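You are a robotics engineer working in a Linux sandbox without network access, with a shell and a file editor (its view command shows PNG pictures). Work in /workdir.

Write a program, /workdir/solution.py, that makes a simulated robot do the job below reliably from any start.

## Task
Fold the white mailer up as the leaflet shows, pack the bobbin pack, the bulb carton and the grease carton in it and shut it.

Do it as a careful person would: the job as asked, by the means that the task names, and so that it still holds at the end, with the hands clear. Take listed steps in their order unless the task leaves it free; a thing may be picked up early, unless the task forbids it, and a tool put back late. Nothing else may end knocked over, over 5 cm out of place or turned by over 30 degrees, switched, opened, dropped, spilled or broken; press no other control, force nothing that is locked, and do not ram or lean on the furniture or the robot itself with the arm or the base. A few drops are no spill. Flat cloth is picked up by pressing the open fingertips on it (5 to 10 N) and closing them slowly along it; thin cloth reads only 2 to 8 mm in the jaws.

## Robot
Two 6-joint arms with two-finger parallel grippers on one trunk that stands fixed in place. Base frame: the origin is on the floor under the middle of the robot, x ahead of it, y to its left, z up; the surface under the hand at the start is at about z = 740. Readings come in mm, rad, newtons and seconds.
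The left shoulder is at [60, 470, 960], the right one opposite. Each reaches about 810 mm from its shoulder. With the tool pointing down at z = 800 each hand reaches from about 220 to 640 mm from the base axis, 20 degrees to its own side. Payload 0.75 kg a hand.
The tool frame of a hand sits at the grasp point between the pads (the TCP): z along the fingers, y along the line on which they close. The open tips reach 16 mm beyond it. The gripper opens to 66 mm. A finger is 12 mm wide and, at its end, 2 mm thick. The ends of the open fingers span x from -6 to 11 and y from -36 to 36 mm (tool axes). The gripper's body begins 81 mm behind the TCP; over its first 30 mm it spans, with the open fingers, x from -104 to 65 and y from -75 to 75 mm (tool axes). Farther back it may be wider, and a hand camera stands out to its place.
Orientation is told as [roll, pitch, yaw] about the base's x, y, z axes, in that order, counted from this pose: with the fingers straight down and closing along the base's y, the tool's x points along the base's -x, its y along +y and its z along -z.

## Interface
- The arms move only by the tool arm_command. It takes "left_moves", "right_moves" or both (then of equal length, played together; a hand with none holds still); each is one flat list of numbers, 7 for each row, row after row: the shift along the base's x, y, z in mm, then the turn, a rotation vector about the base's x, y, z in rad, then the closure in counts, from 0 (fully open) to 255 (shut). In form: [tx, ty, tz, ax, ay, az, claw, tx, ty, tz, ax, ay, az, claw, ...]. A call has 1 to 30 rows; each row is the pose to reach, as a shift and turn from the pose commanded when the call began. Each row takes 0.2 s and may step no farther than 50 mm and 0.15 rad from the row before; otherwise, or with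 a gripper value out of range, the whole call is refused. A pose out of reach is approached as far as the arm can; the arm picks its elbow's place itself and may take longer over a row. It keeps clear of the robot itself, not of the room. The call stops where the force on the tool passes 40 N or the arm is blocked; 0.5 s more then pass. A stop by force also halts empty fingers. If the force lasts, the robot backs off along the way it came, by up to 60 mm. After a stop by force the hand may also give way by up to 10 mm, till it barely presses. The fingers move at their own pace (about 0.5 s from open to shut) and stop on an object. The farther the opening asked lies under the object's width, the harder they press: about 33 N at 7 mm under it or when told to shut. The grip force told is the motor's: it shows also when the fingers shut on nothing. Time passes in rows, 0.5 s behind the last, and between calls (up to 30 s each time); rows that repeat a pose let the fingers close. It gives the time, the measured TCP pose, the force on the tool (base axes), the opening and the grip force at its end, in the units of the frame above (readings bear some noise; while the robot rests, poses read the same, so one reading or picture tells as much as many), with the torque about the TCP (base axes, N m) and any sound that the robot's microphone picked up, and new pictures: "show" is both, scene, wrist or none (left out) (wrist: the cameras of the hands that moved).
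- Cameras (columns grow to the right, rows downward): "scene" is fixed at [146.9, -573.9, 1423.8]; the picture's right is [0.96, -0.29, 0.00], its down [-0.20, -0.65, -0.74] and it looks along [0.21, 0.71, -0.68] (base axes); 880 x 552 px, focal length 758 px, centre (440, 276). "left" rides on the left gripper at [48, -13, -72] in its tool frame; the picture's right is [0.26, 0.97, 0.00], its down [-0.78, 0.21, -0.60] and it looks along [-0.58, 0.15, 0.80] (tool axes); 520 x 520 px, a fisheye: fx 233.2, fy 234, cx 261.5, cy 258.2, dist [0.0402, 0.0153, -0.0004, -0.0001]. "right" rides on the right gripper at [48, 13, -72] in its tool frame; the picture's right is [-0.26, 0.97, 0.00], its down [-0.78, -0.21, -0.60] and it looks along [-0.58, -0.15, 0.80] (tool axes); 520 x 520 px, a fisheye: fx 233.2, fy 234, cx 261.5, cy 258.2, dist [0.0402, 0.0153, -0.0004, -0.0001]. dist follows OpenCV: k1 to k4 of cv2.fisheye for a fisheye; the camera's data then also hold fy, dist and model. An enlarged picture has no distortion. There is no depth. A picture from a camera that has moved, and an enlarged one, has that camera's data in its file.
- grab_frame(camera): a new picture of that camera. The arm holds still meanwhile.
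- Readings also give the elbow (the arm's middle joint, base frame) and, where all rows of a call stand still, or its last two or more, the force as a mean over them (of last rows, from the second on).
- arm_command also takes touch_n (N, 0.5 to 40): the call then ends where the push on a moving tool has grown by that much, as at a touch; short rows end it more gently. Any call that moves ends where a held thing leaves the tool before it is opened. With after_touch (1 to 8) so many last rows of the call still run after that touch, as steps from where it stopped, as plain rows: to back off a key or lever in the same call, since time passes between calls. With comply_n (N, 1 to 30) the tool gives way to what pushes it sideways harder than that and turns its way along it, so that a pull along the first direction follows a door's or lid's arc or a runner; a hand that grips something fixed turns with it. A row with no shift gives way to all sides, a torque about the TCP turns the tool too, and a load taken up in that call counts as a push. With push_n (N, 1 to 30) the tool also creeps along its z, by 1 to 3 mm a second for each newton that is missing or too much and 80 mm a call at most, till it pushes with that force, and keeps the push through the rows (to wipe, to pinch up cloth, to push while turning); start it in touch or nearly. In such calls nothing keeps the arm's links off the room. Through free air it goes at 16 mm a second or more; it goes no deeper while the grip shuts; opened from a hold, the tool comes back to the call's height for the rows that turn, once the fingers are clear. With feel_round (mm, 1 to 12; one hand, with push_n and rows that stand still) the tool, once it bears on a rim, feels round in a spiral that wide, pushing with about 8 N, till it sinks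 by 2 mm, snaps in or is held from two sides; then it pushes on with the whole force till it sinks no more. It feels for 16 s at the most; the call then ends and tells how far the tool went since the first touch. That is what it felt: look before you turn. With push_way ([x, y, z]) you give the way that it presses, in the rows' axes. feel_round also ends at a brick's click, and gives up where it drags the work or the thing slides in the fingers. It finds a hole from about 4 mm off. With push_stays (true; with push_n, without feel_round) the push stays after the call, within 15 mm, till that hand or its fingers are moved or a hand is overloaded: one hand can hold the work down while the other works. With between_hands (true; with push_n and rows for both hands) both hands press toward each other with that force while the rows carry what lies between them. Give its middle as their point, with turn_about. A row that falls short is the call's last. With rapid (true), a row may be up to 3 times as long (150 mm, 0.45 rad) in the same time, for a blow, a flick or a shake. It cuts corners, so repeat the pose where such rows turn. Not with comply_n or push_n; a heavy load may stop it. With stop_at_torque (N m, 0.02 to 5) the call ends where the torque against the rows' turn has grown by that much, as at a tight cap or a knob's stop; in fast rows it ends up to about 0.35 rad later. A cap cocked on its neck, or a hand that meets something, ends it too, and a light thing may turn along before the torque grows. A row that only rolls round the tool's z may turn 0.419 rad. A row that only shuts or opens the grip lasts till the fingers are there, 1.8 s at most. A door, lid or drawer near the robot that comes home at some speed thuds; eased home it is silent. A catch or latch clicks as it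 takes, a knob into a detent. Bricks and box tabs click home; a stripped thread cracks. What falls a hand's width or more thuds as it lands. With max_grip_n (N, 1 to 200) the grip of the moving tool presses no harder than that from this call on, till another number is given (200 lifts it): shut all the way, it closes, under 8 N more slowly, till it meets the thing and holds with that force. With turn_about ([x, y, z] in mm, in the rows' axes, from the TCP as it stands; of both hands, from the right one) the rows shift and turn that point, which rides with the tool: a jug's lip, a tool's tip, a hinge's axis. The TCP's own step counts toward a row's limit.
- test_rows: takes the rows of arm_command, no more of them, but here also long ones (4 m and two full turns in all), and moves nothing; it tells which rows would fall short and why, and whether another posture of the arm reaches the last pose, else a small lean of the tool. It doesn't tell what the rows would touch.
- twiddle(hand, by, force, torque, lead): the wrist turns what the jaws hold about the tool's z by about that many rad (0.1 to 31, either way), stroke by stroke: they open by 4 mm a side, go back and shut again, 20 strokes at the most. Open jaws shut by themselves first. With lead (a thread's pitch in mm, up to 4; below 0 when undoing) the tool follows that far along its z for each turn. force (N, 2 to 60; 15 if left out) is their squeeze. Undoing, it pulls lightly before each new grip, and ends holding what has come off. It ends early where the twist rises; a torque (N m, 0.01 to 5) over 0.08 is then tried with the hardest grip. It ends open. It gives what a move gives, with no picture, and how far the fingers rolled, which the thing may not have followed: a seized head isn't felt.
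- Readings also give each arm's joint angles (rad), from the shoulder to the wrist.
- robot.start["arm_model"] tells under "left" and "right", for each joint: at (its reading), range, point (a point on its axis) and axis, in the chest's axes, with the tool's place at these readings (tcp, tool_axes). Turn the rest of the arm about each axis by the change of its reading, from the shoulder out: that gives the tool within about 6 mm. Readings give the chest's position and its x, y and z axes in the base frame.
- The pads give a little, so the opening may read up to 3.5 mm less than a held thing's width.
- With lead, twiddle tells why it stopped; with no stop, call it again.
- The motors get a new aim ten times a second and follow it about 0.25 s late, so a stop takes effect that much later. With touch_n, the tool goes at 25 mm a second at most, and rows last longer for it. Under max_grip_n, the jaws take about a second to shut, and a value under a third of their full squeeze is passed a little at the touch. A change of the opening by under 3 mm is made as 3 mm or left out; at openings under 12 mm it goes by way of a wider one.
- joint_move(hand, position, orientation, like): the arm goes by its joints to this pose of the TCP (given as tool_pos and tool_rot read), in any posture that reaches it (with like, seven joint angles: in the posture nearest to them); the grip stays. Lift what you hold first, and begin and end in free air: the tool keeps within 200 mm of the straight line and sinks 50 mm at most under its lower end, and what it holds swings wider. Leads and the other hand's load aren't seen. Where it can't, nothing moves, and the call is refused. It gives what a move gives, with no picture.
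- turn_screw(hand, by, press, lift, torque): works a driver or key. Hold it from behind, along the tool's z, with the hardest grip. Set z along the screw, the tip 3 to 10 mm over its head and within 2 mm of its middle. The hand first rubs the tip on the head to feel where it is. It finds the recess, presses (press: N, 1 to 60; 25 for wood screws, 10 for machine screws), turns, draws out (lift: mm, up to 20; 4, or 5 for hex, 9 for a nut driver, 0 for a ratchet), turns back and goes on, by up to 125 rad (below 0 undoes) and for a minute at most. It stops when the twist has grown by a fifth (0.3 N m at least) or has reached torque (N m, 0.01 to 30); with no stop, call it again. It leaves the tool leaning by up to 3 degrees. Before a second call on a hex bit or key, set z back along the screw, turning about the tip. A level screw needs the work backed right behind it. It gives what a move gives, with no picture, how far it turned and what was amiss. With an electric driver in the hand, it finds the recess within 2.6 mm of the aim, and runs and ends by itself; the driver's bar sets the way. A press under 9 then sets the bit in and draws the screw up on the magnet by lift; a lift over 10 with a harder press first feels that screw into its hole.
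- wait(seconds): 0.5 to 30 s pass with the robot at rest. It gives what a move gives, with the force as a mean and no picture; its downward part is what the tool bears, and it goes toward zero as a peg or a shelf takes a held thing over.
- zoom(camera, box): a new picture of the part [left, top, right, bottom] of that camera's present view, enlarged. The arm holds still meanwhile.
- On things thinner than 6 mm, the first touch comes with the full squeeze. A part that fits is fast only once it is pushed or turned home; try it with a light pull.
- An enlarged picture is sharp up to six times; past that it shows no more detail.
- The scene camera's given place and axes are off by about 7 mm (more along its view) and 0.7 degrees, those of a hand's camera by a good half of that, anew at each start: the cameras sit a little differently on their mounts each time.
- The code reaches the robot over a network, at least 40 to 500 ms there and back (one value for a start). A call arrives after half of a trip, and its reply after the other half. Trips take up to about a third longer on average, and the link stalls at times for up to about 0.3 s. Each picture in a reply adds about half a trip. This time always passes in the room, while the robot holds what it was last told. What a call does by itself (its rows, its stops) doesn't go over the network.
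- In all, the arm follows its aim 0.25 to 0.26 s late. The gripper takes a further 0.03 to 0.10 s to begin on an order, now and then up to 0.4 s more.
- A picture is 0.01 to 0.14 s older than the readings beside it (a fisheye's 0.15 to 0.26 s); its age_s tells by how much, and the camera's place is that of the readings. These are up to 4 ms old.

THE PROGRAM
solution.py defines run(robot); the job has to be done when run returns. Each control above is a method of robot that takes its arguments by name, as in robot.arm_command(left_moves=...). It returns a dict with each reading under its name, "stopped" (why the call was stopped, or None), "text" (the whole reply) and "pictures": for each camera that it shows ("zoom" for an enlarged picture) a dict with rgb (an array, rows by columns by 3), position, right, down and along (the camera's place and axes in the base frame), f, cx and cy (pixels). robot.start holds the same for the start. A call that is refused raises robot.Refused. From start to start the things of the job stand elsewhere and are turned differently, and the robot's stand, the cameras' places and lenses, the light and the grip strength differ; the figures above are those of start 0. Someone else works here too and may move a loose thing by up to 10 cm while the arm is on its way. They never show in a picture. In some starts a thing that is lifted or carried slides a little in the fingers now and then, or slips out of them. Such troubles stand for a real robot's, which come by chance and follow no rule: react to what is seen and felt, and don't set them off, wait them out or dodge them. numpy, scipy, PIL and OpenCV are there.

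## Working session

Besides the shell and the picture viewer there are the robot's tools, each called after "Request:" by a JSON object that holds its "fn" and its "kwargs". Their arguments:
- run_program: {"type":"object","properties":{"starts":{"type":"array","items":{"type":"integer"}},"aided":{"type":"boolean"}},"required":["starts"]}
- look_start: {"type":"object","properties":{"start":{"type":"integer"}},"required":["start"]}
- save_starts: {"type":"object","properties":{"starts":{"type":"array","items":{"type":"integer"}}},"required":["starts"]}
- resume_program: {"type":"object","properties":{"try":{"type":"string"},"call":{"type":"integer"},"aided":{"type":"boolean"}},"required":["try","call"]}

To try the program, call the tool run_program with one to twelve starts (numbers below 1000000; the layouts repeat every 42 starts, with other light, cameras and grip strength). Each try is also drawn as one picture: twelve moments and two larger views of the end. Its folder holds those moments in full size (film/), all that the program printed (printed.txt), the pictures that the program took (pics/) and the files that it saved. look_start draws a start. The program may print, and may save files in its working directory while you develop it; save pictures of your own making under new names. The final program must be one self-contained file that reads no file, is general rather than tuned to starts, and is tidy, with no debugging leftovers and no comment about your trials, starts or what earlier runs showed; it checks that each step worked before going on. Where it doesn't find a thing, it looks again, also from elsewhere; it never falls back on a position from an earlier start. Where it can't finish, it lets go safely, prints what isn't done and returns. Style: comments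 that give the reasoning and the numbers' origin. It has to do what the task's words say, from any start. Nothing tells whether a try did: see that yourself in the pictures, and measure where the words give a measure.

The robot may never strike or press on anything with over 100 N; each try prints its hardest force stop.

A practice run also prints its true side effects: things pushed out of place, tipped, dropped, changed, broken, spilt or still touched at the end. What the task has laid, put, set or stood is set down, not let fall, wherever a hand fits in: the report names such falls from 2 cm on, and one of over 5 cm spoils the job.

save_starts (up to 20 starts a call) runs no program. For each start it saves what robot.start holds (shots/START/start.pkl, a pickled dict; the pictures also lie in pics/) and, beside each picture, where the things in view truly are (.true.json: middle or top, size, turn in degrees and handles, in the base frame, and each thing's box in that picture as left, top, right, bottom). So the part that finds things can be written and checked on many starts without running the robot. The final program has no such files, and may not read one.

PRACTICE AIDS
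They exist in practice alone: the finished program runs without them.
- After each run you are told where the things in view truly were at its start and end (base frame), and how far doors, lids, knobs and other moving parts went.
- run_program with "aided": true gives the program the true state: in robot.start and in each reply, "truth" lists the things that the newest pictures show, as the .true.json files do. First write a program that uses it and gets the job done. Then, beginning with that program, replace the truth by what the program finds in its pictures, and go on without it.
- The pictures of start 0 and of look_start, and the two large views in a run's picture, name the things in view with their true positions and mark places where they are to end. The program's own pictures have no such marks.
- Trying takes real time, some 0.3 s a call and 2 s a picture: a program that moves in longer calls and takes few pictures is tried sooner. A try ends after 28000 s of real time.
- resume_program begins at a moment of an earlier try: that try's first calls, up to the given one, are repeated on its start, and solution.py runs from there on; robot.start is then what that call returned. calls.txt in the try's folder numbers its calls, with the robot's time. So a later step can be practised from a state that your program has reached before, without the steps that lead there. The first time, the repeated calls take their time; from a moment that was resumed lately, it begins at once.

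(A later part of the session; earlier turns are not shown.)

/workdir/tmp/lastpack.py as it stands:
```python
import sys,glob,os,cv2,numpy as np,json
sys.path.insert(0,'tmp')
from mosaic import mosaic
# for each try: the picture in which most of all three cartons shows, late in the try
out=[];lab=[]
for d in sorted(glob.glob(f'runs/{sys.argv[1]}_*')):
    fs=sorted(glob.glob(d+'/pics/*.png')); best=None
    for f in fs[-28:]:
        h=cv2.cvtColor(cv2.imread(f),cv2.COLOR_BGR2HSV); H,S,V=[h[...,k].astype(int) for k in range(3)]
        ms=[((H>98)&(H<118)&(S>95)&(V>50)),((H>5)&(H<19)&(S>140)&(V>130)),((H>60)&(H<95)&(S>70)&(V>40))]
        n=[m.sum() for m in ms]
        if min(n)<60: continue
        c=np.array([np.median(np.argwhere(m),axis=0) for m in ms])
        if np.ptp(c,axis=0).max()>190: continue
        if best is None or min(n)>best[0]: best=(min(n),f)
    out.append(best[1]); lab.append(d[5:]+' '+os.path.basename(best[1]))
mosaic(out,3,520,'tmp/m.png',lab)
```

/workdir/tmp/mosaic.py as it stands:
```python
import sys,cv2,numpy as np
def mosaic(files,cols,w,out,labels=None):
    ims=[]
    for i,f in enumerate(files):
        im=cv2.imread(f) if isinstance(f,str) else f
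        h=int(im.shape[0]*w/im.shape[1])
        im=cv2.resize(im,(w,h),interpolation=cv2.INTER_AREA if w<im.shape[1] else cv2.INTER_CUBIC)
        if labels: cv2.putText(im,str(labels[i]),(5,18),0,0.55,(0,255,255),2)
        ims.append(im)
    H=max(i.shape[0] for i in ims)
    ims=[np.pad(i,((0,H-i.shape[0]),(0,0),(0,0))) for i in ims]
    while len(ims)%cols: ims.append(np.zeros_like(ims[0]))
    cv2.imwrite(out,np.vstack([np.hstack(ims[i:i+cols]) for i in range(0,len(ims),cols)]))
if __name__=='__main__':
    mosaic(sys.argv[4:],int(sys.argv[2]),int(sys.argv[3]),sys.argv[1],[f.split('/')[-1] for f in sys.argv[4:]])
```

View /workdir/tmp/m.png

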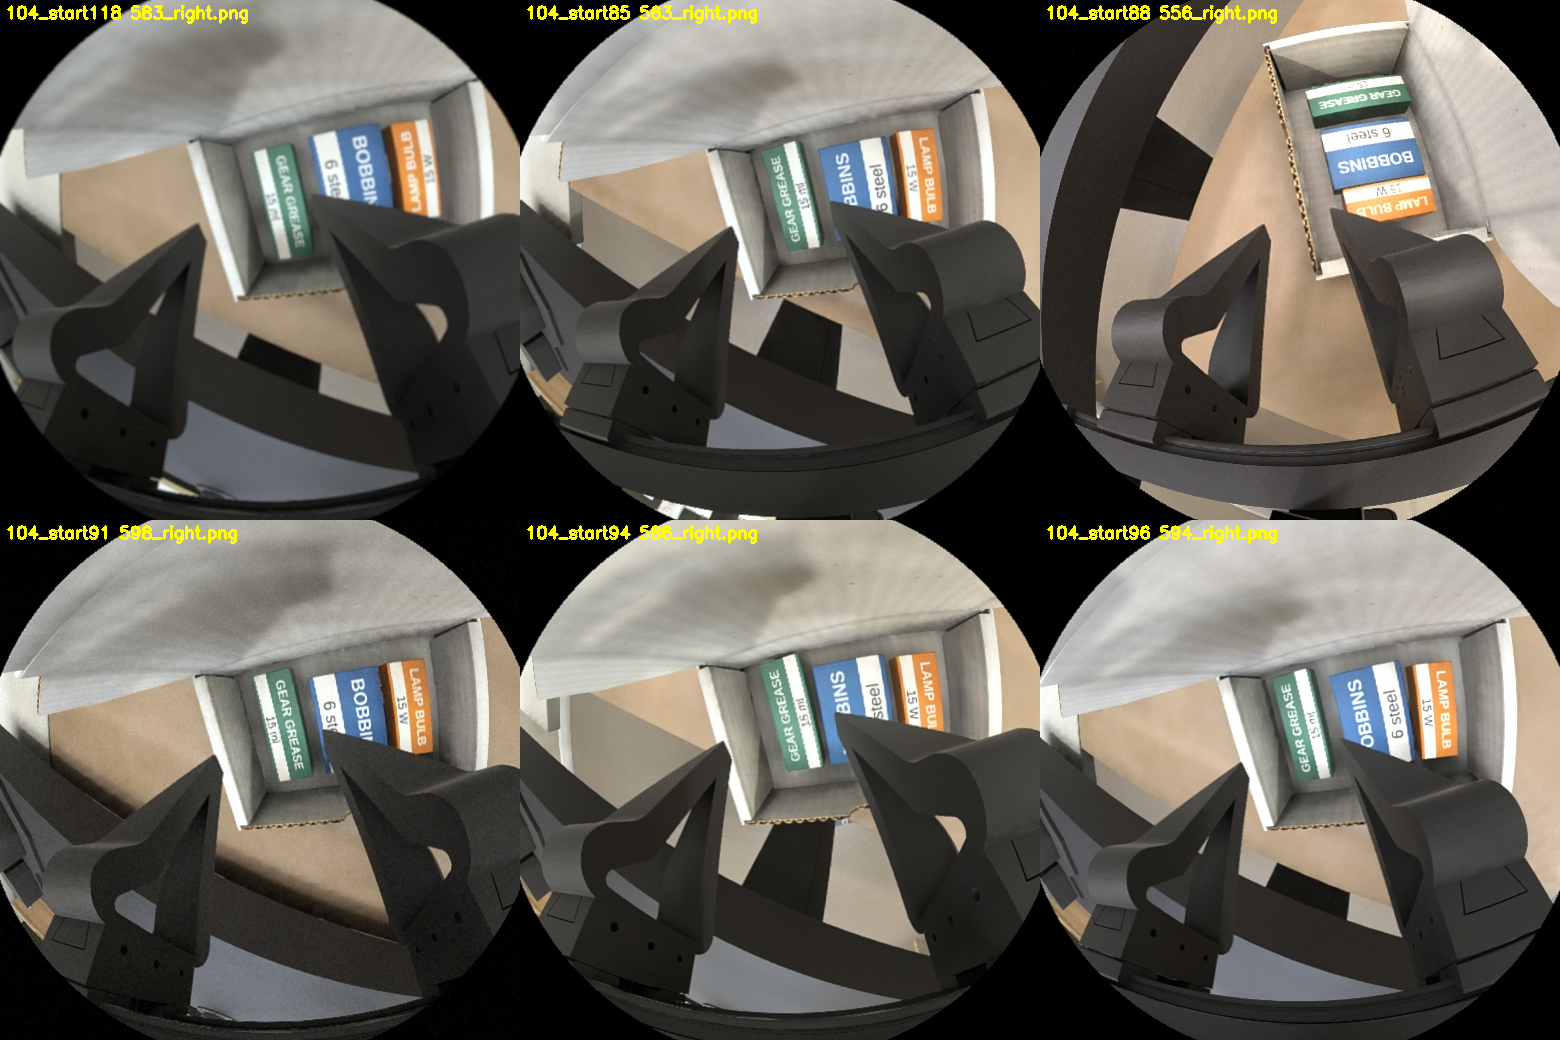

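Request:
{"fn": "run_program", "kwargs": {"starts": [128,132,135,145,152,166], "aided": false}}

```text
start 128: the program ran to its end; ended at 1876 s after 641 calls; force stops 0; side effects: none; picture: runs/105_start128/film.png
truly, at the start (base frame, mm): white mailer middle [372.0, 147.0, 741.0], turned -65.0 degrees; bobbin pack middle [322.0, -96.0, 748.0], turned 156.0 degrees; white mailer inside top [375.0, 148.0, 743.0], turned -65.0 degrees; bulb carton middle [556.0, -64.0, 753.0], turned 0.0 degrees; grease carton middle [362.0, -211.0, 750.0], turned 34.0 degrees; white mailer right inner wall middle [443.0, -7.0, 741.0], turned to 0.0 degrees (shut 90.0, open 0.0); white mailer left outer wall middle [325.0, 246.0, 741.0], turned to -0.0 degrees (shut 90.0, open 0.0); white mailer left back ear middle [399.0, 274.0, 741.0], turned to 0.0 degrees (shut 90.0, open 0.0); white mailer right front ear middle [344.0, 19.0, 741.0], turned to -0.0 degrees (shut 90.0, open 0.0); white mailer back wall middle [445.0, 181.0, 741.0], turned to -0.0 degrees (shut 90.0, open 0.0); white mailer left wall top middle [312.0, 273.0, 741.0], turned to 0.0 degrees (shut 90.0, open 0.0); white mailer right wall top middle [431.0, 20.0, 741.0], turned to 0.0 degrees (shut 90.0, open 0.0); white mailer left front ear middle [256.0, 207.0, 741.0], turned to -0.0 degrees (shut 90.0, open 0.0); white mailer front wall middle [299.0, 113.0, 741.0], turned to 0.0 degrees (shut 90.0, open 0.0); white mailer left inner wall middle [300.0, 300.0, 741.0], turned to 0.0 degrees (shut 90.0, open 0.0); white mailer right outer wall middle [418.0, 47.0, 741.0], turned to -0.0 degrees (shut 90.0, open 0.0)
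truly, at the end (base frame, mm): white mailer middle [369.0, 8.0, 741.0], turned -84.0 degrees; white mailer right wall top middle [377.0, -72.0, 795.0], turned to 87.1 degrees (shut 90.0, open 0.0); white mailer right outer wall middle [377.0, -75.0, 768.0], turned to 89.5 degrees (shut 90.0, open 0.0); white mailer right inner wall middle [377.0, -68.0, 769.0], turned to 92.1 degrees (shut 90.0, open 0.0); white mailer right lid wing middle [376.0, -63.0, 773.0], turned to 91.3 degrees (shut 90.0, open 0.0); white mailer lid middle [369.0, 8.0, 792.0], turned to 91.3 degrees (shut 90.0, open 0.0); white mailer front wall middle [315.0, 2.0, 768.0], turned to 89.3 degrees (shut 90.0, open 0.0); white mailer tuck flap middle [318.0, 3.0, 767.0], turned to 88.1 degrees (shut 90.0, open 0.0); white mailer left wall top middle [360.0, 88.0, 795.0], turned to 87.1 degrees (shut 90.0, open 0.0); white mailer back wall middle [422.0, 14.0, 768.0], turned to 91.2 degrees (shut 90.0, open 0.0); white mailer left outer wall middle [360.0, 91.0, 768.0], turned to 89.5 degrees (shut 90.0, open 0.0); white mailer left inner wall middle [361.0, 84.0, 769.0], turned to 92.1 degrees (shut 90.0, open 0.0); white mailer left lid wing middle [361.0, 80.0, 773.0], turned to 89.3 degrees (shut 90.0, open 0.0)
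truly, parts that move: white mailer right inner wall turns from 90 (shut) to 0 (open) degrees: 0 at the start, 0 to 109.7 on the way, 92.1 at the end; white mailer left outer wall turns from 90 (shut) to 0 (open) degrees: -0 at the start, -0.2 to 89.9 on the way, 89.5 at the end; white mailer left back ear turns from 90 (shut) to 0 (open) degrees: 0 at the start, -25.8 to 141.3 on the way, 89.5 at the end; white mailer right front ear turns from 90 (shut) to 0 (open) degrees: -0 at the start, -20.7 to 138.1 on the way, 89.5 at the end; white mailer back wall turns from 90 (shut) to 0 (open) degrees: -0 at the start, -0 to 147 on the way, 91.2 at the end; white mailer left wall top turns from 90 (shut) to 0 (open) degrees: 0 at the start, 0 to 98.4 on the way, 87.1 at the end; white mailer right wall top turns from 90 (shut) to 0 (open) degrees: 0 at the start, -1 to 88.3 on the way, 87.1 at the end; white mailer left front ear turns from 90 (shut) to 0 (open) degrees: -0 at the start, -20.7 to 144.7 on the way, 89.5 at the end
The mailer is folded, packed and shut.

start 132: the program ran to its end; ended at 1959 s after 693 calls; force stops 0; side effects: none; picture: runs/105_start132/film.png
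truly, at the start (base frame, mm): white mailer middle [396.0, 310.0, 741.0], turned -61.0 degrees; bobbin pack middle [460.0, -108.0, 748.0], turned -137.0 degrees; white mailer inside top [399.0, 312.0, 743.0], turned -61.0 degrees; bulb carton middle [313.0, -62.0, 753.0], turned 93.0 degrees; grease carton middle [475.0, 9.0, 750.0], turned -102.0 degrees; white mailer front wall middle [326.0, 271.0, 741.0], turned to 0.0 degrees (shut 90.0, open 0.0); white mailer left front ear middle [276.0, 361.0, 741.0], turned to -0.0 degrees (shut 90.0, open 0.0); white mailer right front ear middle [378.0, 181.0, 741.0], turned to -0.0 degrees (shut 90.0, open 0.0); white mailer left outer wall middle [342.0, 406.0, 741.0], turned to -0.0 degrees (shut 90.0, open 0.0); white mailer right outer wall middle [450.0, 214.0, 741.0], turned to -0.0 degrees (shut 90.0, open 0.0); white mailer back wall middle [466.0, 350.0, 741.0], turned to -0.0 degrees (shut 90.0, open 0.0); white mailer left wall top middle [327.0, 432.0, 741.0], turned to 0.0 degrees (shut 90.0, open 0.0); white mailer right wall top middle [465.0, 188.0, 741.0], turned to 0.0 degrees (shut 90.0, open 0.0); white mailer left back ear middle [414.0, 439.0, 741.0], turned to 0.0 degrees (shut 90.0, open 0.0); white mailer right back ear middle [516.0, 259.0, 741.0], turned to 0.0 degrees (shut 90.0, open 0.0); white mailer left inner wall middle [313.0, 458.0, 741.0], turned to 0.0 degrees (shut 90.0, open 0.0)
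truly, at the end (base frame, mm): white mailer right wall top middle [387.0, -66.0, 795.0], turned to 87.0 degrees (shut 90.0, open 0.0); white mailer right outer wall middle [388.0, -69.0, 768.0], turned to 89.5 degrees (shut 90.0, open 0.0); white mailer right inner wall middle [387.0, -62.0, 769.0], turned to 92.3 degrees (shut 90.0, open 0.0); white mailer right lid wing middle [387.0, -58.0, 773.0], turned to 88.8 degrees (shut 90.0, open 0.0); white mailer lid middle [377.0, 14.0, 792.0], turned to 91.4 degrees (shut 90.0, open 0.0); white mailer front wall middle [322.0, 6.0, 768.0], turned to 89.4 degrees (shut 90.0, open 0.0); white mailer left wall top middle [365.0, 93.0, 795.0], turned to 85.6 degrees (shut 90.0, open 0.0); white mailer tuck flap middle [325.0, 7.0, 767.0], turned to 88.1 degrees (shut 90.0, open 0.0); white mailer left outer wall middle [364.0, 97.0, 768.0], turned to 89.5 degrees (shut 90.0, open 0.0); white mailer left inner wall middle [365.0, 89.0, 769.0], turned to 93.6 degrees (shut 90.0, open 0.0); white mailer left lid wing middle [366.0, 86.0, 773.0], turned to 88.8 degrees (shut 90.0, open 0.0); white mailer back wall middle [429.0, 21.0, 768.0], turned to 91.1 degrees (shut 90.0, open 0.0)
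truly, parts that move: white mailer front wall turns from 90 (shut) to 0 (open) degrees: 0 at the start, 0 to 146.2 on the way, 89.4 at the end; white mailer left front ear turns from 90 (shut) to 0 (open) degrees: -0 at the start, -22.5 to 141.6 on the way, 89.5 at the end; white mailer right front ear turns from 90 (shut) to 0 (open) degrees: -0 at the start, -22.5 to 138.2 on the way, 89.5 at the end; white mailer left outer wall turns from 90 (shut) to 0 (open) degrees: -0 at the start, -0.2 to 90.2 on the way, 89.5 at the end; white mailer right outer wall turns from 90 (shut) to 0 (open) degrees: -0 at the start, -0.2 to 90.4 on the way, 89.5 at the end; white mailer back wall turns from 90 (shut) to 0 (open) degrees: -0 at the start, -0 to 147.4 on the way, 91.1 at the end; white mailer left wall top turns from 90 (shut) to 0 (open) degrees: 0 at the start, 0 to 99.1 on the way, 85.6 at the end; white mailer right wall top turns from 90 (shut) to 0 (open) degrees: 0 at the start, -0.9 to 91.5 on the way, 87 at the end
The mailer is folded, packed and shut.

start 135: the program ran to its end; ended at 1747 s after 630 calls; force stops 0; side effects: none; picture: runs/105_start135/film.png
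truly, at the start (base frame, mm): white mailer middle [351.0, 98.0, 741.0], turned -68.0 degrees; bobbin pack middle [534.0, -134.0, 748.0], turned -82.0 degrees; white mailer inside top [354.0, 99.0, 743.0], turned -68.0 degrees; bulb carton middle [522.0, -40.0, 753.0], turned 152.0 degrees; grease carton middle [355.0, -218.0, 750.0], turned 43.0 degrees; white mailer left outer wall middle [309.0, 200.0, 741.0], turned to -0.0 degrees (shut 90.0, open 0.0); white mailer front wall middle [276.0, 68.0, 741.0], turned to 0.0 degrees (shut 90.0, open 0.0); white mailer back wall middle [425.0, 128.0, 741.0], turned to -0.0 degrees (shut 90.0, open 0.0); white mailer left front ear middle [238.0, 164.0, 741.0], turned to -0.0 degrees (shut 90.0, open 0.0); white mailer left wall top middle [298.0, 228.0, 741.0], turned to 0.0 degrees (shut 90.0, open 0.0); white mailer left back ear middle [385.0, 224.0, 741.0], turned to 0.0 degrees (shut 90.0, open 0.0); white mailer left inner wall middle [287.0, 255.0, 741.0], turned to 0.0 degrees (shut 90.0, open 0.0); white mailer right outer wall middle [392.0, -4.0, 741.0], turned to -0.0 degrees (shut 90.0, open 0.0); white mailer right front ear middle [316.0, -28.0, 741.0], turned to -0.0 degrees (shut 90.0, open 0.0); white mailer right back ear middle [463.0, 32.0, 741.0], turned to 0.0 degrees (shut 90.0, open 0.0); white mailer right inner wall middle [414.0, -59.0, 741.0], turned to 0.0 degrees (shut 90.0, open 0.0)
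truly, at the end (base frame, mm): white mailer middle [350.0, 20.0, 741.0], turned -84.0 degrees; white mailer inside top [354.0, 20.0, 743.0], turned -84.0 degrees; white mailer right wall top middle [359.0, -60.0, 794.0], turned to 91.9 degrees (shut 90.0, open 0.0); white mailer right outer wall middle [360.0, -63.0, 768.0], turned to 89.5 degrees (shut 90.0, open 0.0); white mailer right inner wall middle [359.0, -56.0, 768.0], turned to 87.3 degrees (shut 90.0, open 0.0); white mailer right lid wing middle [358.0, -52.0, 773.0], turned to 90.4 degrees (shut 90.0, open 0.0); white mailer left wall top middle [342.0, 99.0, 795.0], turned to 88.2 degrees (shut 90.0, open 0.0); white mailer lid middle [351.0, 20.0, 792.0], turned to 91.3 degrees (shut 90.0, open 0.0); white mailer left outer wall middle [341.0, 103.0, 768.0], turned to 89.5 degrees (shut 90.0, open 0.0); white mailer front wall middle [296.0, 14.0, 768.0], turned to 89.2 degrees (shut 90.0, open 0.0); white mailer tuck flap middle [299.0, 14.0, 767.0], turned to 88.3 degrees (shut 90.0, open 0.0); white mailer left inner wall middle [342.0, 96.0, 769.0], turned to 91.0 degrees (shut 90.0, open 0.0); white mailer left lid wing middle [343.0, 91.0, 773.0], turned to 89.7 degrees (shut 90.0, open 0.0); white mailer back wall middle [403.0, 25.0, 768.0], turned to 91.3 degrees (shut 90.0, open 0.0)
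truly, parts that move: white mailer left outer wall turns from 90 (shut) to 0 (open) degrees: -0 at the start, -0.2 to 90.5 on the way, 89.5 at the end; white mailer front wall turns from 90 (shut) to 0 (open) degrees: 0 at the start, 0 to 146.9 on the way, 89.2 at the end; white mailer back wall turns from 90 (shut) to 0 (open) degrees: -0 at the start, -0 to 148.5 on the way, 91.3 at the end; white mailer left front ear turns from 90 (shut) to 0 (open) degrees: -0 at the start, -24.4 to 143.6 on the way, 89.5 at the end; white mailer left wall top turns from 90 (shut) to 0 (open) degrees: 0 at the start, -0.4 to 98.9 on the way, 88.2 at the end; white mailer left back ear turns from 90 (shut) to 0 (open) degrees: 0 at the start, -29.1 to 143 on the way, 89.5 at the end; white mailer left inner wall turns from 90 (shut) to 0 (open) degrees: 0 at the start, 0 to 109.2 on the way, 91 at the end; white mailer right outer wall turns from 90 (shut) to 0 (open) degrees: -0 at the start, -0.2 to 90.5 on the way, 89.5 at the end
The mailer is folded, packed and shut.

start 145: the program ran to its end; ended at 1921 s after 636 calls; force stops 0; side effects: none; picture: runs/105_start145/film.png
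truly, at the start (base frame, mm): white mailer middle [254.0, 184.0, 741.0], turned -81.0 degrees; bobbin pack middle [302.0, -170.0, 748.0], turned 155.0 degrees; white mailer inside top [258.0, 184.0, 743.0], turned -81.0 degrees; bulb carton middle [370.0, -78.0, 753.0], turned -55.0 degrees; grease carton middle [464.0, -43.0, 750.0], turned 145.0 degrees; white mailer right inner wall middle [281.0, 17.0, 741.0], turned to 0.0 degrees (shut 90.0, open 0.0); white mailer back wall middle [333.0, 197.0, 741.0], turned to -0.0 degrees (shut 90.0, open 0.0); white mailer lid middle [411.0, 210.0, 741.0], turned to -0.0 degrees (shut 90.0, open 0.0); white mailer left back ear middle [315.0, 299.0, 741.0], turned to 0.0 degrees (shut 90.0, open 0.0); white mailer left lid wing middle [397.0, 300.0, 741.0], turned to 0.0 degrees (shut 90.0, open 0.0); white mailer right wall top middle [277.0, 46.0, 741.0], turned to 0.0 degrees (shut 90.0, open 0.0); white mailer left outer wall middle [236.0, 292.0, 741.0], turned to -0.0 degrees (shut 90.0, open 0.0); white mailer right outer wall middle [272.0, 75.0, 741.0], turned to -0.0 degrees (shut 90.0, open 0.0); white mailer tuck flap middle [485.0, 222.0, 741.0], turned to -0.0 degrees (shut 90.0, open 0.0); white mailer right lid wing middle [427.0, 120.0, 741.0], turned to 0.0 degrees (shut 90.0, open 0.0); white mailer right back ear middle [349.0, 95.0, 741.0], turned to 0.0 degrees (shut 90.0, open 0.0)
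truly, at the end (base frame, mm): white mailer middle [363.0, 12.0, 741.0], turned -84.0 degrees; white mailer inside top [367.0, 12.0, 743.0], turned -84.0 degrees; white mailer right wall top middle [372.0, -68.0, 795.0], turned to 85.8 degrees (shut 90.0, open 0.0); white mailer right outer wall middle [373.0, -71.0, 768.0], turned to 89.5 degrees (shut 90.0, open 0.0); white mailer right inner wall middle [372.0, -64.0, 769.0], turned to 93.4 degrees (shut 90.0, open 0.0); white mailer right lid wing middle [372.0, -60.0, 773.0], turned to 89.9 degrees (shut 90.0, open 0.0); white mailer lid middle [364.0, 12.0, 792.0], turned to 91.3 degrees (shut 90.0, open 0.0); white mailer front wall middle [309.0, 6.0, 768.0], turned to 89.3 degrees (shut 90.0, open 0.0); white mailer tuck flap middle [312.0, 6.0, 767.0], turned to 88.2 degrees (shut 90.0, open 0.0); white mailer left wall top middle [354.0, 91.0, 795.0], turned to 80.7 degrees (shut 90.0, open 0.0); white mailer left outer wall middle [354.0, 95.0, 768.0], turned to 89.5 degrees (shut 90.0, open 0.0); white mailer back wall middle [416.0, 18.0, 768.0], turned to 91.2 degrees (shut 90.0, open 0.0); white mailer left inner wall middle [355.0, 88.0, 770.0], turned to 98.4 degrees (shut 90.0, open 0.0); white mailer left lid wing middle [355.0, 84.0, 773.0], turned to 88.8 degrees (shut 90.0, open 0.0); mailer leaflet middle [674.0, 127.0, 873.0], turned -86.0 degrees
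truly, parts that move: white mailer right inner wall turns from 90 (shut) to 0 (open) degrees: 0 at the start, 0 to 108.7 on the way, 93.4 at the end; white mailer back wall turns from 90 (shut) to 0 (open) degrees: -0 at the start, -0 to 146.8 on the way, 91.2 at the end; white mailer lid turns from 90 (shut) to 0 (open) degrees: -0 at the start, -1.5 to 91.4 on the way, 91.3 at the end; white mailer left back ear turns from 90 (shut) to 0 (open) degrees: 0 at the start, -25.1 to 141.7 on the way, 89.5 at the end; white mailer left lid wing turns from 90 (shut) to 0 (open) degrees: 0 at the start, -16.1 to 151 on the way, 88.8 at the end; white mailer right wall top turns from 90 (shut) to 0 (open) degrees: 0 at the start, -1 to 87.4 on the way, 85.8 at the end; white mailer left outer wall turns from 90 (shut) to 0 (open) degrees: -0 at the start, -0.2 to 90.4 on the way, 89.5 at the end; white mailer right outer wall turns from 90 (shut) to 0 (open) degrees: -0 at the start, -0.2 to 90.5 on the way, 89.5 at the end
The mailer is folded, packed and shut.

start 152: the program ran to its end; ended at 1892 s after 692 calls; force stops 0; side effects: none; picture: runs/105_start152/film.png
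truly, at the start (base frame, mm): white mailer middle [363.0, 170.0, 741.0], turned -126.0 degrees; bobbin pack middle [547.0, -197.0, 748.0], turned 146.0 degrees; white mailer inside top [366.0, 168.0, 743.0], turned -126.0 degrees; bulb carton middle [310.0, -175.0, 753.0], turned -121.0 degrees; grease carton middle [462.0, -114.0, 750.0], turned 95.0 degrees; white mailer right outer wall middle [299.0, 81.0, 741.0], turned to -0.0 degrees (shut 90.0, open 0.0); white mailer right wall top middle [282.0, 57.0, 741.0], turned to 0.0 degrees (shut 90.0, open 0.0); white mailer right back ear middle [367.0, 40.0, 741.0], turned to 0.0 degrees (shut 90.0, open 0.0); white mailer right front ear middle [239.0, 132.0, 741.0], turned to -0.0 degrees (shut 90.0, open 0.0); white mailer back wall middle [429.0, 124.0, 741.0], turned to -0.0 degrees (shut 90.0, open 0.0); white mailer front wall middle [298.0, 217.0, 741.0], turned to 0.0 degrees (shut 90.0, open 0.0); white mailer right inner wall middle [265.0, 33.0, 741.0], turned to 0.0 degrees (shut 90.0, open 0.0); white mailer right lid wing middle [441.0, 3.0, 741.0], turned to 0.0 degrees (shut 90.0, open 0.0); white mailer lid middle [493.0, 78.0, 741.0], turned to -0.0 degrees (shut 90.0, open 0.0); white mailer left outer wall middle [427.0, 260.0, 741.0], turned to -0.0 degrees (shut 90.0, open 0.0); white mailer left back ear middle [488.0, 209.0, 741.0], turned to 0.0 degrees (shut 90.0, open 0.0)
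truly, at the end (base frame, mm): white mailer middle [359.0, 25.0, 741.0], turned -81.0 degrees; white mailer right wall top middle [372.0, -54.0, 795.0], turned to 87.6 degrees (shut 90.0, open 0.0); white mailer right outer wall middle [372.0, -58.0, 768.0], turned to 89.5 degrees (shut 90.0, open 0.0); white mailer right inner wall middle [371.0, -51.0, 769.0], turned to 91.6 degrees (shut 90.0, open 0.0); white mailer right lid wing middle [371.0, -46.0, 773.0], turned to 90.5 degrees (shut 90.0, open 0.0); white mailer left wall top middle [347.0, 104.0, 795.0], turned to 86.5 degrees (shut 90.0, open 0.0); white mailer lid middle [360.0, 25.0, 792.0], turned to 91.4 degrees (shut 90.0, open 0.0); white mailer front wall middle [306.0, 16.0, 768.0], turned to 89.4 degrees (shut 90.0, open 0.0); white mailer tuck flap middle [309.0, 17.0, 767.0], turned to 88.1 degrees (shut 90.0, open 0.0); white mailer left outer wall middle [346.0, 107.0, 768.0], turned to 89.5 degrees (shut 90.0, open 0.0); white mailer left inner wall middle [347.0, 100.0, 769.0], turned to 92.7 degrees (shut 90.0, open 0.0); white mailer left lid wing middle [348.0, 96.0, 773.0], turned to 90.4 degrees (shut 90.0, open 0.0); white mailer back wall middle [412.0, 33.0, 768.0], turned to 91.1 degrees (shut 90.0, open 0.0)
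truly, parts that move: white mailer right outer wall turns from 90 (shut) to 0 (open) degrees: -0 at the start, -0.2 to 90.5 on the way, 89.5 at the end; white mailer right wall top turns from 90 (shut) to 0 (open) degrees: 0 at the start, -1.2 to 91.1 on the way, 87.6 at the end; white mailer right back ear turns from 90 (shut) to 0 (open) degrees: 0 at the start, -26.4 to 142.8 on the way, 89.5 at the end; white mailer right front ear turns from 90 (shut) to 0 (open) degrees: -0 at the start, -25.7 to 141.1 on the way, 89.5 at the end; white mailer back wall turns from 90 (shut) to 0 (open) degrees: -0 at the start, -0.1 to 147.2 on the way, 91.1 at the end; white mailer front wall turns from 90 (shut) to 0 (open) degrees: 0 at the start, 0 to 147.4 on the way, 89.4 at the end; white mailer right inner wall turns from 90 (shut) to 0 (open) degrees: 0 at the start, 0 to 109.8 on the way, 91.6 at the end; white mailer right lid wing turns from 90 (shut) to 0 (open) degrees: 0 at the start, 0 to 151.9 on the way, 90.5 at the end
Trying again: the left wing panel stands at 74 degrees only.
The mailer is folded, packed and shut.

start 166: the program ran to its end; ended at 2104 s after 686 calls; force stops 0; side effects: none; picture: runs/105_start166/film.png
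truly, at the start (base frame, mm): white mailer middle [390.0, 160.0, 741.0], turned 12.0 degrees; bobbin pack middle [303.0, -163.0, 748.0], turned 25.0 degrees; white mailer inside top [389.0, 163.0, 743.0], turned 12.0 degrees; bulb carton middle [468.0, -200.0, 753.0], turned -63.0 degrees; grease carton middle [425.0, -123.0, 750.0], turned -65.0 degrees; white mailer left outer wall middle [282.0, 136.0, 741.0], turned to -0.0 degrees (shut 90.0, open 0.0); white mailer left wall top middle [253.0, 130.0, 741.0], turned to 0.0 degrees (shut 90.0, open 0.0); white mailer left back ear middle [272.0, 215.0, 741.0], turned to 0.0 degrees (shut 90.0, open 0.0); white mailer left front ear middle [305.0, 60.0, 741.0], turned to -0.0 degrees (shut 90.0, open 0.0); white mailer left inner wall middle [224.0, 124.0, 741.0], turned to 0.0 degrees (shut 90.0, open 0.0); white mailer back wall middle [373.0, 238.0, 741.0], turned to -0.0 degrees (shut 90.0, open 0.0); white mailer front wall middle [407.0, 81.0, 741.0], turned to 0.0 degrees (shut 90.0, open 0.0); white mailer left lid wing middle [267.0, 297.0, 741.0], turned to 0.0 degrees (shut 90.0, open 0.0); white mailer lid middle [356.0, 315.0, 741.0], turned to -0.0 degrees (shut 90.0, open 0.0); white mailer right outer wall middle [497.0, 183.0, 741.0], turned to -0.0 degrees (shut 90.0, open 0.0); white mailer right back ear middle [474.0, 259.0, 741.0], turned to 0.0 degrees (shut 90.0, open 0.0)
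truly, at the end (base frame, mm): white mailer inside top [361.0, 14.0, 743.0], turned -82.0 degrees; white mailer right wall top middle [368.0, -66.0, 795.0], turned to 89.3 degrees (shut 90.0, open 0.0); white mailer right outer wall middle [368.0, -69.0, 768.0], turned to 89.5 degrees (shut 90.0, open 0.0); white mailer right inner wall middle [367.0, -62.0, 769.0], turned to 89.9 degrees (shut 90.0, open 0.0); white mailer right lid wing middle [367.0, -57.0, 773.0], turned to 89.9 degrees (shut 90.0, open 0.0); white mailer lid middle [357.0, 14.0, 792.0], turned to 91.2 degrees (shut 90.0, open 0.0); white mailer front wall middle [303.0, 7.0, 768.0], turned to 89.2 degrees (shut 90.0, open 0.0); white mailer tuck flap middle [306.0, 7.0, 767.0], turned to 88.3 degrees (shut 90.0, open 0.0); white mailer left wall top middle [346.0, 93.0, 795.0], turned to 88.0 degrees (shut 90.0, open 0.0); white mailer left outer wall middle [346.0, 97.0, 768.0], turned to 89.5 degrees (shut 90.0, open 0.0); white mailer back wall middle [410.0, 21.0, 768.0], turned to 91.3 degrees (shut 90.0, open 0.0); white mailer left inner wall middle [347.0, 90.0, 769.0], turned to 91.2 degrees (shut 90.0, open 0.0); white mailer left lid wing middle [347.0, 86.0, 773.0], turned to 88.8 degrees (shut 90.0, open 0.0)
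truly, parts that move: white mailer left outer wall turns from 90 (shut) to 0 (open) degrees: -0 at the start, -0.2 to 90.5 on the way, 89.5 at the end; white mailer left wall top turns from 90 (shut) to 0 (open) degrees: 0 at the start, 0 to 98.6 on the way, 88 at the end; white mailer left back ear turns from 90 (shut) to 0 (open) degrees: 0 at the start, -24.3 to 138.9 on the way, 89.5 at the end; white mailer left front ear turns from 90 (shut) to 0 (open) degrees: -0 at the start, -20 to 141.7 on the way, 89.5 at the end; white mailer left inner wall turns from 90 (shut) to 0 (open) degrees: 0 at the start, 0 to 109.5 on the way, 91.2 at the end; white mailer back wall turns from 90 (shut) to 0 (open) degrees: -0 at the start, -0.1 to 146.5 on the way, 91.3 at the end; white mailer front wall turns from 90 (shut) to 0 (open) degrees: 0 at the start, 0 to 145.3 on the way, 89.2 at the end; white mailer left lid wing turns from 90 (shut) to 0 (open) degrees: 0 at the start, -15.9 to 147.3 on the way, 88.8 at the end
Trying again: the side wall's tabs have not clicked.
The mailer is folded, packed and shut.
```

```bash
cd /workdir; timeout 200 python3 tmp/lastpack.py 105; cp tmp/m.png tmp/m1.png; ls runs/105_start145/film; grep -c . runs/105_start145/calls.txt; grep -n -i "click\|thud\|left the\|held thing\|stopped" runs/10[45]_*/calls.txt | head -20; head -5 runs/105_start145/calls.txt
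```

```text
00_0s.png
01_56s.png
02_142s.png
03_214s.png
04_309s.png
05_426s.png
06_672s.png
07_937s.png
08_1168s.png
09_1364s.png
10_1689s.png
11_1921s.png
636
1 1.5 s arm_command
2 3.7 s arm_command
3 4.0 s grab_frame
4 4.4 s grab_frame
5 9.2 s arm_commandTraceback (most recent call last):
  File "/workdir/tmp/lastpack.py", line 16, in <module>
    out.append(best[1]); lab.append(d[5:]+' '+os.path.basename(best[1]))
               ~~~~^^^
TypeError: 'NoneType' object is not subscriptable
```

```bash
cd /workdir; sed -i 's/fs\[-28:\]/fs[-36:]/; s/np.ptp(c,axis=0).max()>190/np.ptp(c,axis=0).max()>230/; s/    out.append(best\[1\])/    best=best or (0,fs[-20])\n    out.append(best[1])/' tmp/lastpack.py; timeout 200 python3 tmp/lastpack.py 105
```

```text
(no output)
```

View /workdir/tmp/m.png

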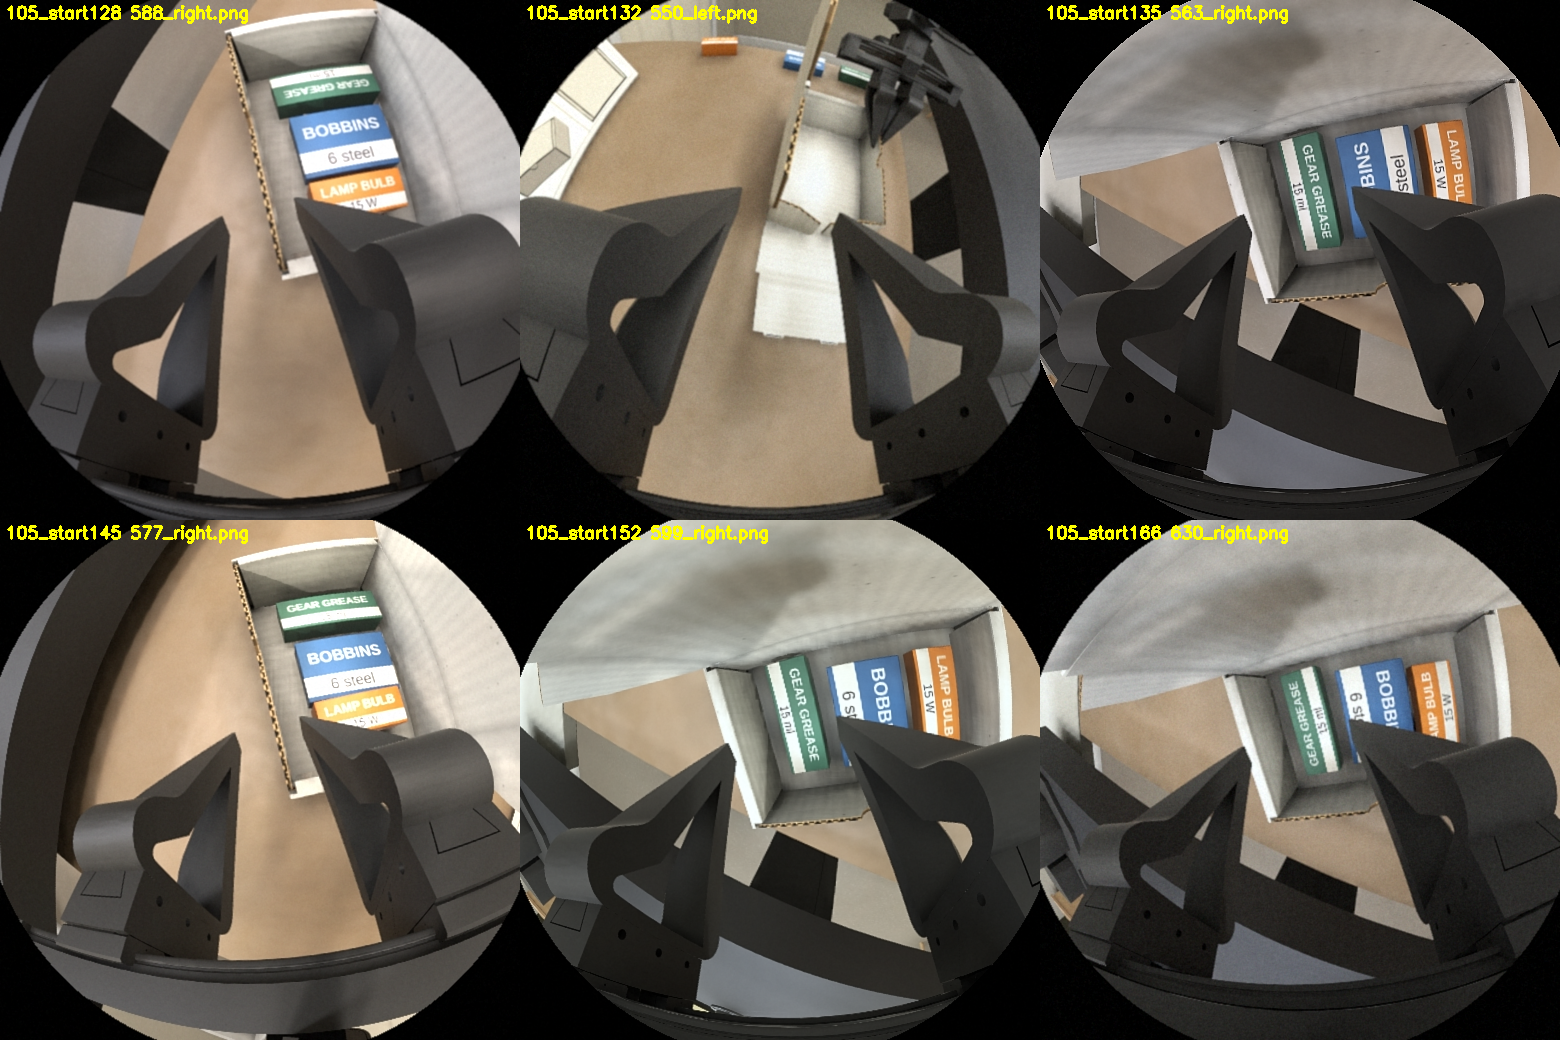

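View /workdir/runs/105_start145/film.png

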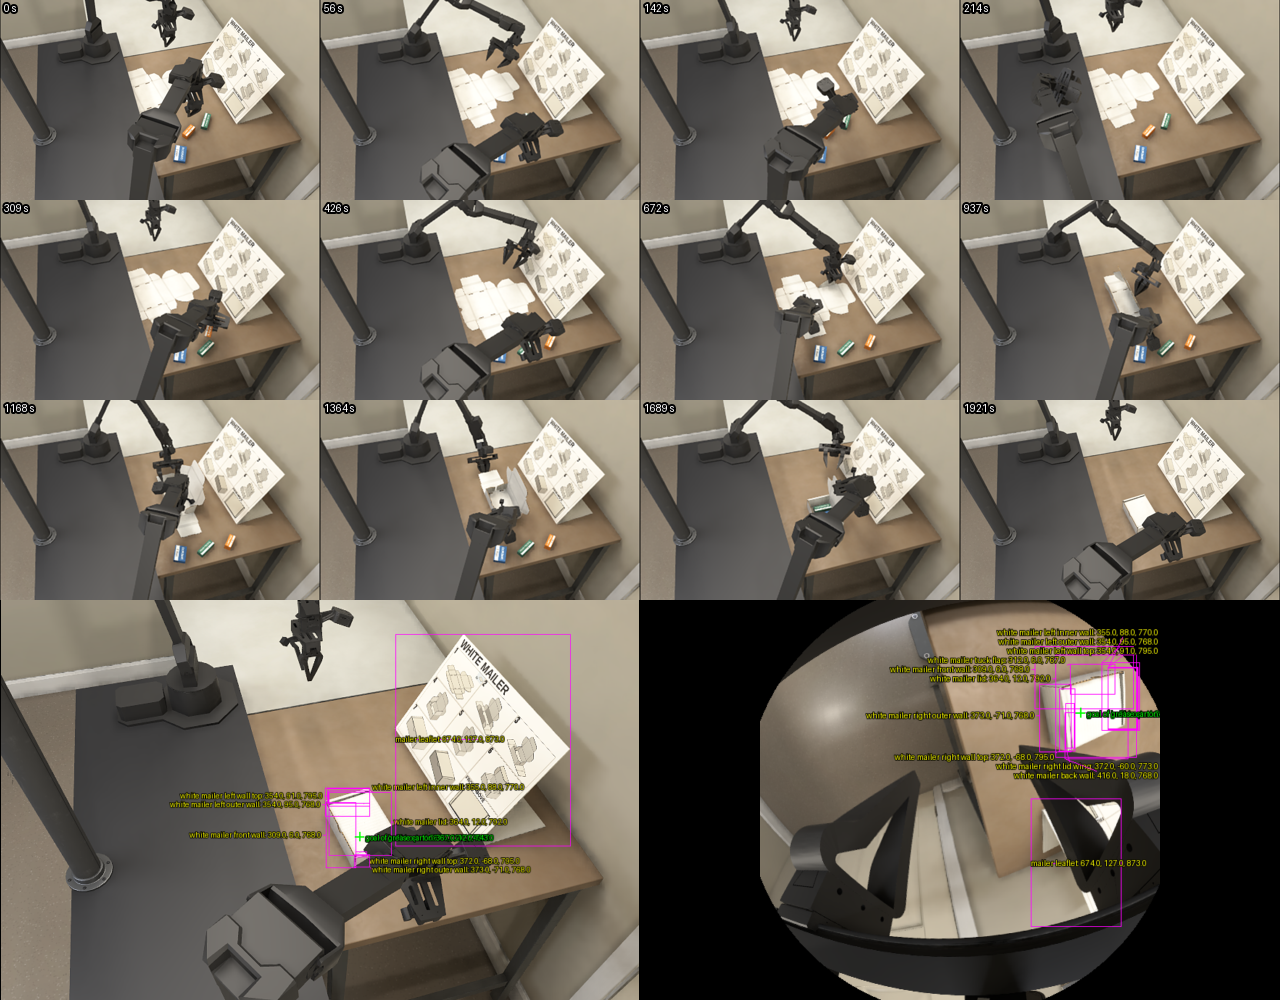

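```bash
cd /workdir; fs=$(ls runs/105_start132/pics/*.png | tail -23 | head -6); python3 tmp/mosaic.py tmp/m.png 3 400 $fs; for r in runs/101_* runs/100_* runs/099_*; do echo "== $r"; grep " lock_wall " $r/log.txt | awk '{o=""; for(i=1;i<=NF;i++) if($i ~ /^(t|i)[LR][0-9]/) o=o" "$i; print}' | sed -E 's/^([0-9]+) lock_wall ([lr]\[[^]]*\]) (g[0-9]+) (F\[[^]]*\]) (\[[^]]*\]).* (tL[0-9]+ iL[0-9]+).*(tR[0-9]+ iR[0-9]+).*/\1 \2 \3 \4 \5 \6 \7/' | tail -5 | cut -c1-150; tail -3 $r/log.txt | grep -o "tL[0-9]* \|tR[0-9]* " | tail -2 | tr '\n' ' '; echo; done
```

```text
== runs/101_start21
463 l[-76.3 -16.9  64.3] g0 F[ 6.  5. -1.] [-0. -0.  2.] tL80 iL99 tR87 iR92
464 l[-77.  -20.1  63.6] g0 F[ 5.  5. -4.] [-0. -0.  2.] tL80 iL99 tR87 iR92
465 l[-75.5 -17.   65.8] g0 F[ 2.  2. -6.] [-0. -0.  2.] tL80 iL99 tR87 iR92
466 l[-77.5 -20.1  56.7] g0 F[-5. -5. 21.] [-0. -0.  2.] tL89 iL92 tR87 iR92
467 l[-76.9 -18.1  93.9] g0 F[-1. -1. -5.] [-0. -0.  2.] tL88 iL91 tR87 iR92
tL88  tR87  
== runs/101_start23
474 l[-81.  -36.8  68.6] g30 F[-2. -0. -6.] [-2. -2.  0.] tL80 iL99 tR88 iR92
475 l[-75.5 -18.4  68.8] g0 F[1. 1. 4.] [-2. -2.  0.] tL80 iL99 tR88 iR92
476 l[-75.3 -18.2  65. ] g0 F[ 0. -1.  3.] [-2. -2.  0.] tL80 iL99 tR88 iR92
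477 l[-77.3 -18.9  56.3] g0 F[ 3.  0. 21.] [-2. -2.  0.] tL89 iL92 tR88 iR92
478 l[-77.7 -18.6  90.6] g0 F[-1. -2. -6.] [-2. -2.  0.] tL88 iL91 tR88 iR92
tL88  tR87  
== runs/101_start24
451 l[-77.4 -34.9  73.5] g30 F[-1. -0. -4.] [-4. -2.  0.] tL80 iL99 tR87 iR92
452 l[-75.6 -17.9  67.9] g0 F[-0. -0.  3.] [-4. -2.  0.] tL80 iL99 tR87 iR92
453 l[-76.6 -18.3  65.7] g0 F[-7. -6.  1.] [-4. -2.  0.] tL80 iL99 tR87 iR92
454 l[-77.9 -19.5  55.7] g0 F[-2. -1. 19.] [-4. -2.  0.] tL87 iL93 tR87 iR92
455 l[-74.8 -16.8  92.7] g0 F[ 0. -0. -4.] [-4. -2.  0.] tL86 iL93 tR87 iR92
tL86  tR87  
== runs/101_start25
452 l[-78.8 -25.6  11.2] g8 F[4. 3. 0.] [-3. -1.  1.] tL80 iL100 tR87 iR92
453 l[-80.6 -36.8  71.3] g30 F[ 1.  0. -5.] [-3. -1.  1.] tL80 iL99 tR87 iR92
454 l[-75.5 -18.6  66.4] g0 F[2. 1. 3.] [-3. -1.  1.] tL80 iL99 tR87 iR92
455 l[-78.2 -19.4  56. ] g0 F[ 1. -1. 22.] [-3. -1.  1.] tL89 iL92 tR87 iR92
456 l[-76.7 -16.5  91.4] g0 F[-0. -1. -6.] [-3. -1.  1.] tL88 iL91 tR87 iR92
tL88  tR87  
== runs/101_start27
391 l[-80.4 -36.8  70.6] g30 F[-1.  0. -6.] [-3. -2.  0.] tL81 iL98 tR83 iR96
392 l[-77.4 -18.2  67.3] g0 F[1. 1. 2.] [-3. -2.  0.] tL81 iL98 tR83 iR96
393 l[-75.6 -18.4  65.7] g0 F[-6. -6.  1.] [-3. -2.  0.] tL81 iL98 tR83 iR96
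394 l[-76.9 -18.1  56.5] g0 F[ 3.  0. 22.] [-3. -2.  0.] tL89 iL91 tR83 iR96
395 l[-75.2 -15.7  92.2] g0 F[-1. -1. -5.] [-3. -2.  0.] tL88 iL91 tR83 iR96
tL88  tR83  
== runs/101_start28
468 l[-78.  -36.7  74.2] g30 F[-1.  0. -5.] [ 1. -3.  2.] tL80 iL99 tR85 iR94
469 l[-73.5 -18.5  66.3] g0 F[1. 1. 4.] [ 1. -3.  2.] tL80 iL99 tR85 iR94
470 l[-76.3 -17.5  65.6] g0 F[ 4.  3. -1.] [ 1. -3.  2.] tL80 iL99 tR85 iR94
471 l[-76.9 -18.8  56.8] g0 F[ 1.  0. 24.] [ 1. -3.  2.] tL88 iL93 tR85 iR94
472 l[-75.7 -16.1  92.1] g0 F[-1. -0. -5.] [ 1. -3.  2.] tL87 iL92 tR85 iR94
tL87  tR85  
== runs/100_start16
549 l[-74.9 -16.8  67.8] g0 F[2. 1. 3.] [-2. -3.  1.] tL80 iL99 tR89 iR90
550 l[-77.6 -18.1  65.2] g0 F[ 0. -0.  2.] [-2. -3.  1.] tL80 iL99 tR89 iR90
551 l[-76.6 -18.   64.9] g0 F[ 2.  4. -1.] [-2. -3.  1.] tL80 iL99 tR89 iR90
552 l[-76.6 -20.   56.2] g0 F[-5. -2. 20.] [-2. -3.  1.] tL86 iL94 tR89 iR90
553 l[-73.5 -18.   93.5] g0 F[ 2.  2. -3.] [-2. -3.  1.] tL86 iL93 tR89 iR90
tL86  tR89  
== runs/099_start11
442 l[-77.6 -26.1  14.6] g9 F[ 3.  3. -0.] [-2. -3.  3.] tL80 iL100 tR86 iR93
443 l[-79.  -38.1  75.2] g30 F[-1. -0. -6.] [-2. -3.  3.] tL80 iL99 tR86 iR93
444 l[-77.4 -17.8  65.3] g0 F[1. 2. 2.] [-2. -3.  3.] tL80 iL99 tR86 iR93
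445 l[-79.7 -19.3  56.7] g0 F[-3. -4. 19.] [-2. -3.  3.] tL84 iL95 tR86 iR93
446 l[-78.4 -17.5  91.5] g0 F[-1.  0. -5.] [-2. -3.  3.] tL85 iL94 tR86 iR93
tL85  tR86  
== runs/099_start15
450 l[-82.6 -39.3  70.4] g30 F[-0.  0. -6.] [-1.  1.  2.] tL80 iL99 tR87 iR92
451 l[-77.5 -18.7  67.3] g0 F[1. 1. 2.] [-1.  1.  2.] tL80 iL99 tR87 iR92
452 l[-77.3 -17.9  66.3] g0 F[-6. -6.  2.] [-1.  1.  2.] tL80 iL99 tR87 iR92
453 l[-78.1 -19.1  58.1] g0 F[-5. -5. 22.] [-1.  1.  2.] tL90 iL91 tR87 iR92
454 l[-78.6 -17.8  91.8] g0 F[ 0. -2. -4.] [-1.  1.  2.] tL88 iL91 tR87 iR92
tL88  tR87  
== runs/099_start16
550 lock_wall r[ 75.5 -17.5  69.6] g0 F[-12.   6.  -4.] [-12.  16.   3.] t0 front87 back85 feL86 beL82 tL3 wL42 feR82 beR86 tR94
551 lock_wall r[ 78.7 -19.4  65.4] g0 F[10. -4.  1.] [-12.  16.   3.] t0 front87 back85 feL86 beL82 tL3 wL42 feR82 beR86 tR94
552 lock_wall r[ 77.6 -18.2  64.9] g0 F[10. -5.  2.] [-12.  16.   3.] t0 front87 back85 feL86 beL82 tL3 wL42 feR82 beR86 tR94
553 lock_wall r[ 89.8 -24.7  28.2] g0 F[-2.  0.  3.] [-12.  16.   3.] t0 front87 back85 feL86 beL82 tL3 wL42 feR82 beR86 tR94
554 lock_wall r[ 79.9 -19.7  89.5] g0 F[-0.  1. -4.] [-12.  16.   3.] t0 front87 back85 feL86 beL82 tL3 wL42 feR82 beR86 tR94
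tL3  tL3  
== runs/099_start17
453 l[-80.2 -36.4  71.4] g30 F[ 3.  3. -4.] [-1.  1.  1.] tL80 iL99 tR87 iR93
454 l[-80.  -19.6  63.7] g0 F[ 2. -0.  4.] [-1.  1.  1.] tL80 iL99 tR86 iR93
455 l[-78.2 -17.8  65. ] g0 F[-1. -0. -5.] [-1.  1.  1.] tL80 iL99 tR86 iR93
456 l[-78.8 -18.1  56.6] g0 F[ 4.  5. 19.] [-1.  1.  1.] tL89 iL92 tR86 iR93
457 l[-78.1 -16.7  92.4] g0 F[-1. -0. -5.] [-1.  1.  1.] tL88 iL91 tR86 iR93
tL88  tR86  
== runs/099_start18
453 l[-79.  -35.   70.1] g30 F[ 1. -0. -6.] [-4. -1.  1.] tL80 iL99 tR88 iR91
454 l[-77.2 -19.5  67.8] g0 F[2. 0. 3.] [-4. -1.  1.] tL80 iL99 tR88 iR91
455 l[-78.5 -18.   64.7] g0 F[-7. -7.  2.] [-4. -1.  1.] tL80 iL99 tR88 iR91
456 l[-80.4 -19.1  55.7] g0 F[ 3.  3. 21.] [-4. -1.  1.] tL80 iL99 tR88 iR91
457 l[-77.8 -16.5  92.8] g0 F[-0. -1. -5.] [-4. -1.  1.] tL80 iL99 tR88 iR91
tL81  tR88  
== runs/099_start5
406 l[-77.7 -19.7  67.4] g0 F[ 2. -1.  3.] [-6. -1.  1.] tL81 iL98 tR87 iR92
407 l[-78.7 -18.4  64.6] g0 F[2. 0. 2.] [-6. -1.  1.] tL81 iL98 tR87 iR92
408 l[-77.2 -17.7  66.3] g0 F[-7. -7.  1.] [-6. -1.  1.] tL81 iL98 tR87 iR92
409 l[-78.5 -18.3  56.5] g0 F[ 1.  0. 23.] [-6. -1.  1.] tL88 iL92 tR87 iR92
410 l[-78.  -17.8  91.8] g0 F[-0. -0. -5.] [-6. -1.  1.] tL87 iL92 tR87 iR92
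tL87  tR87  
```

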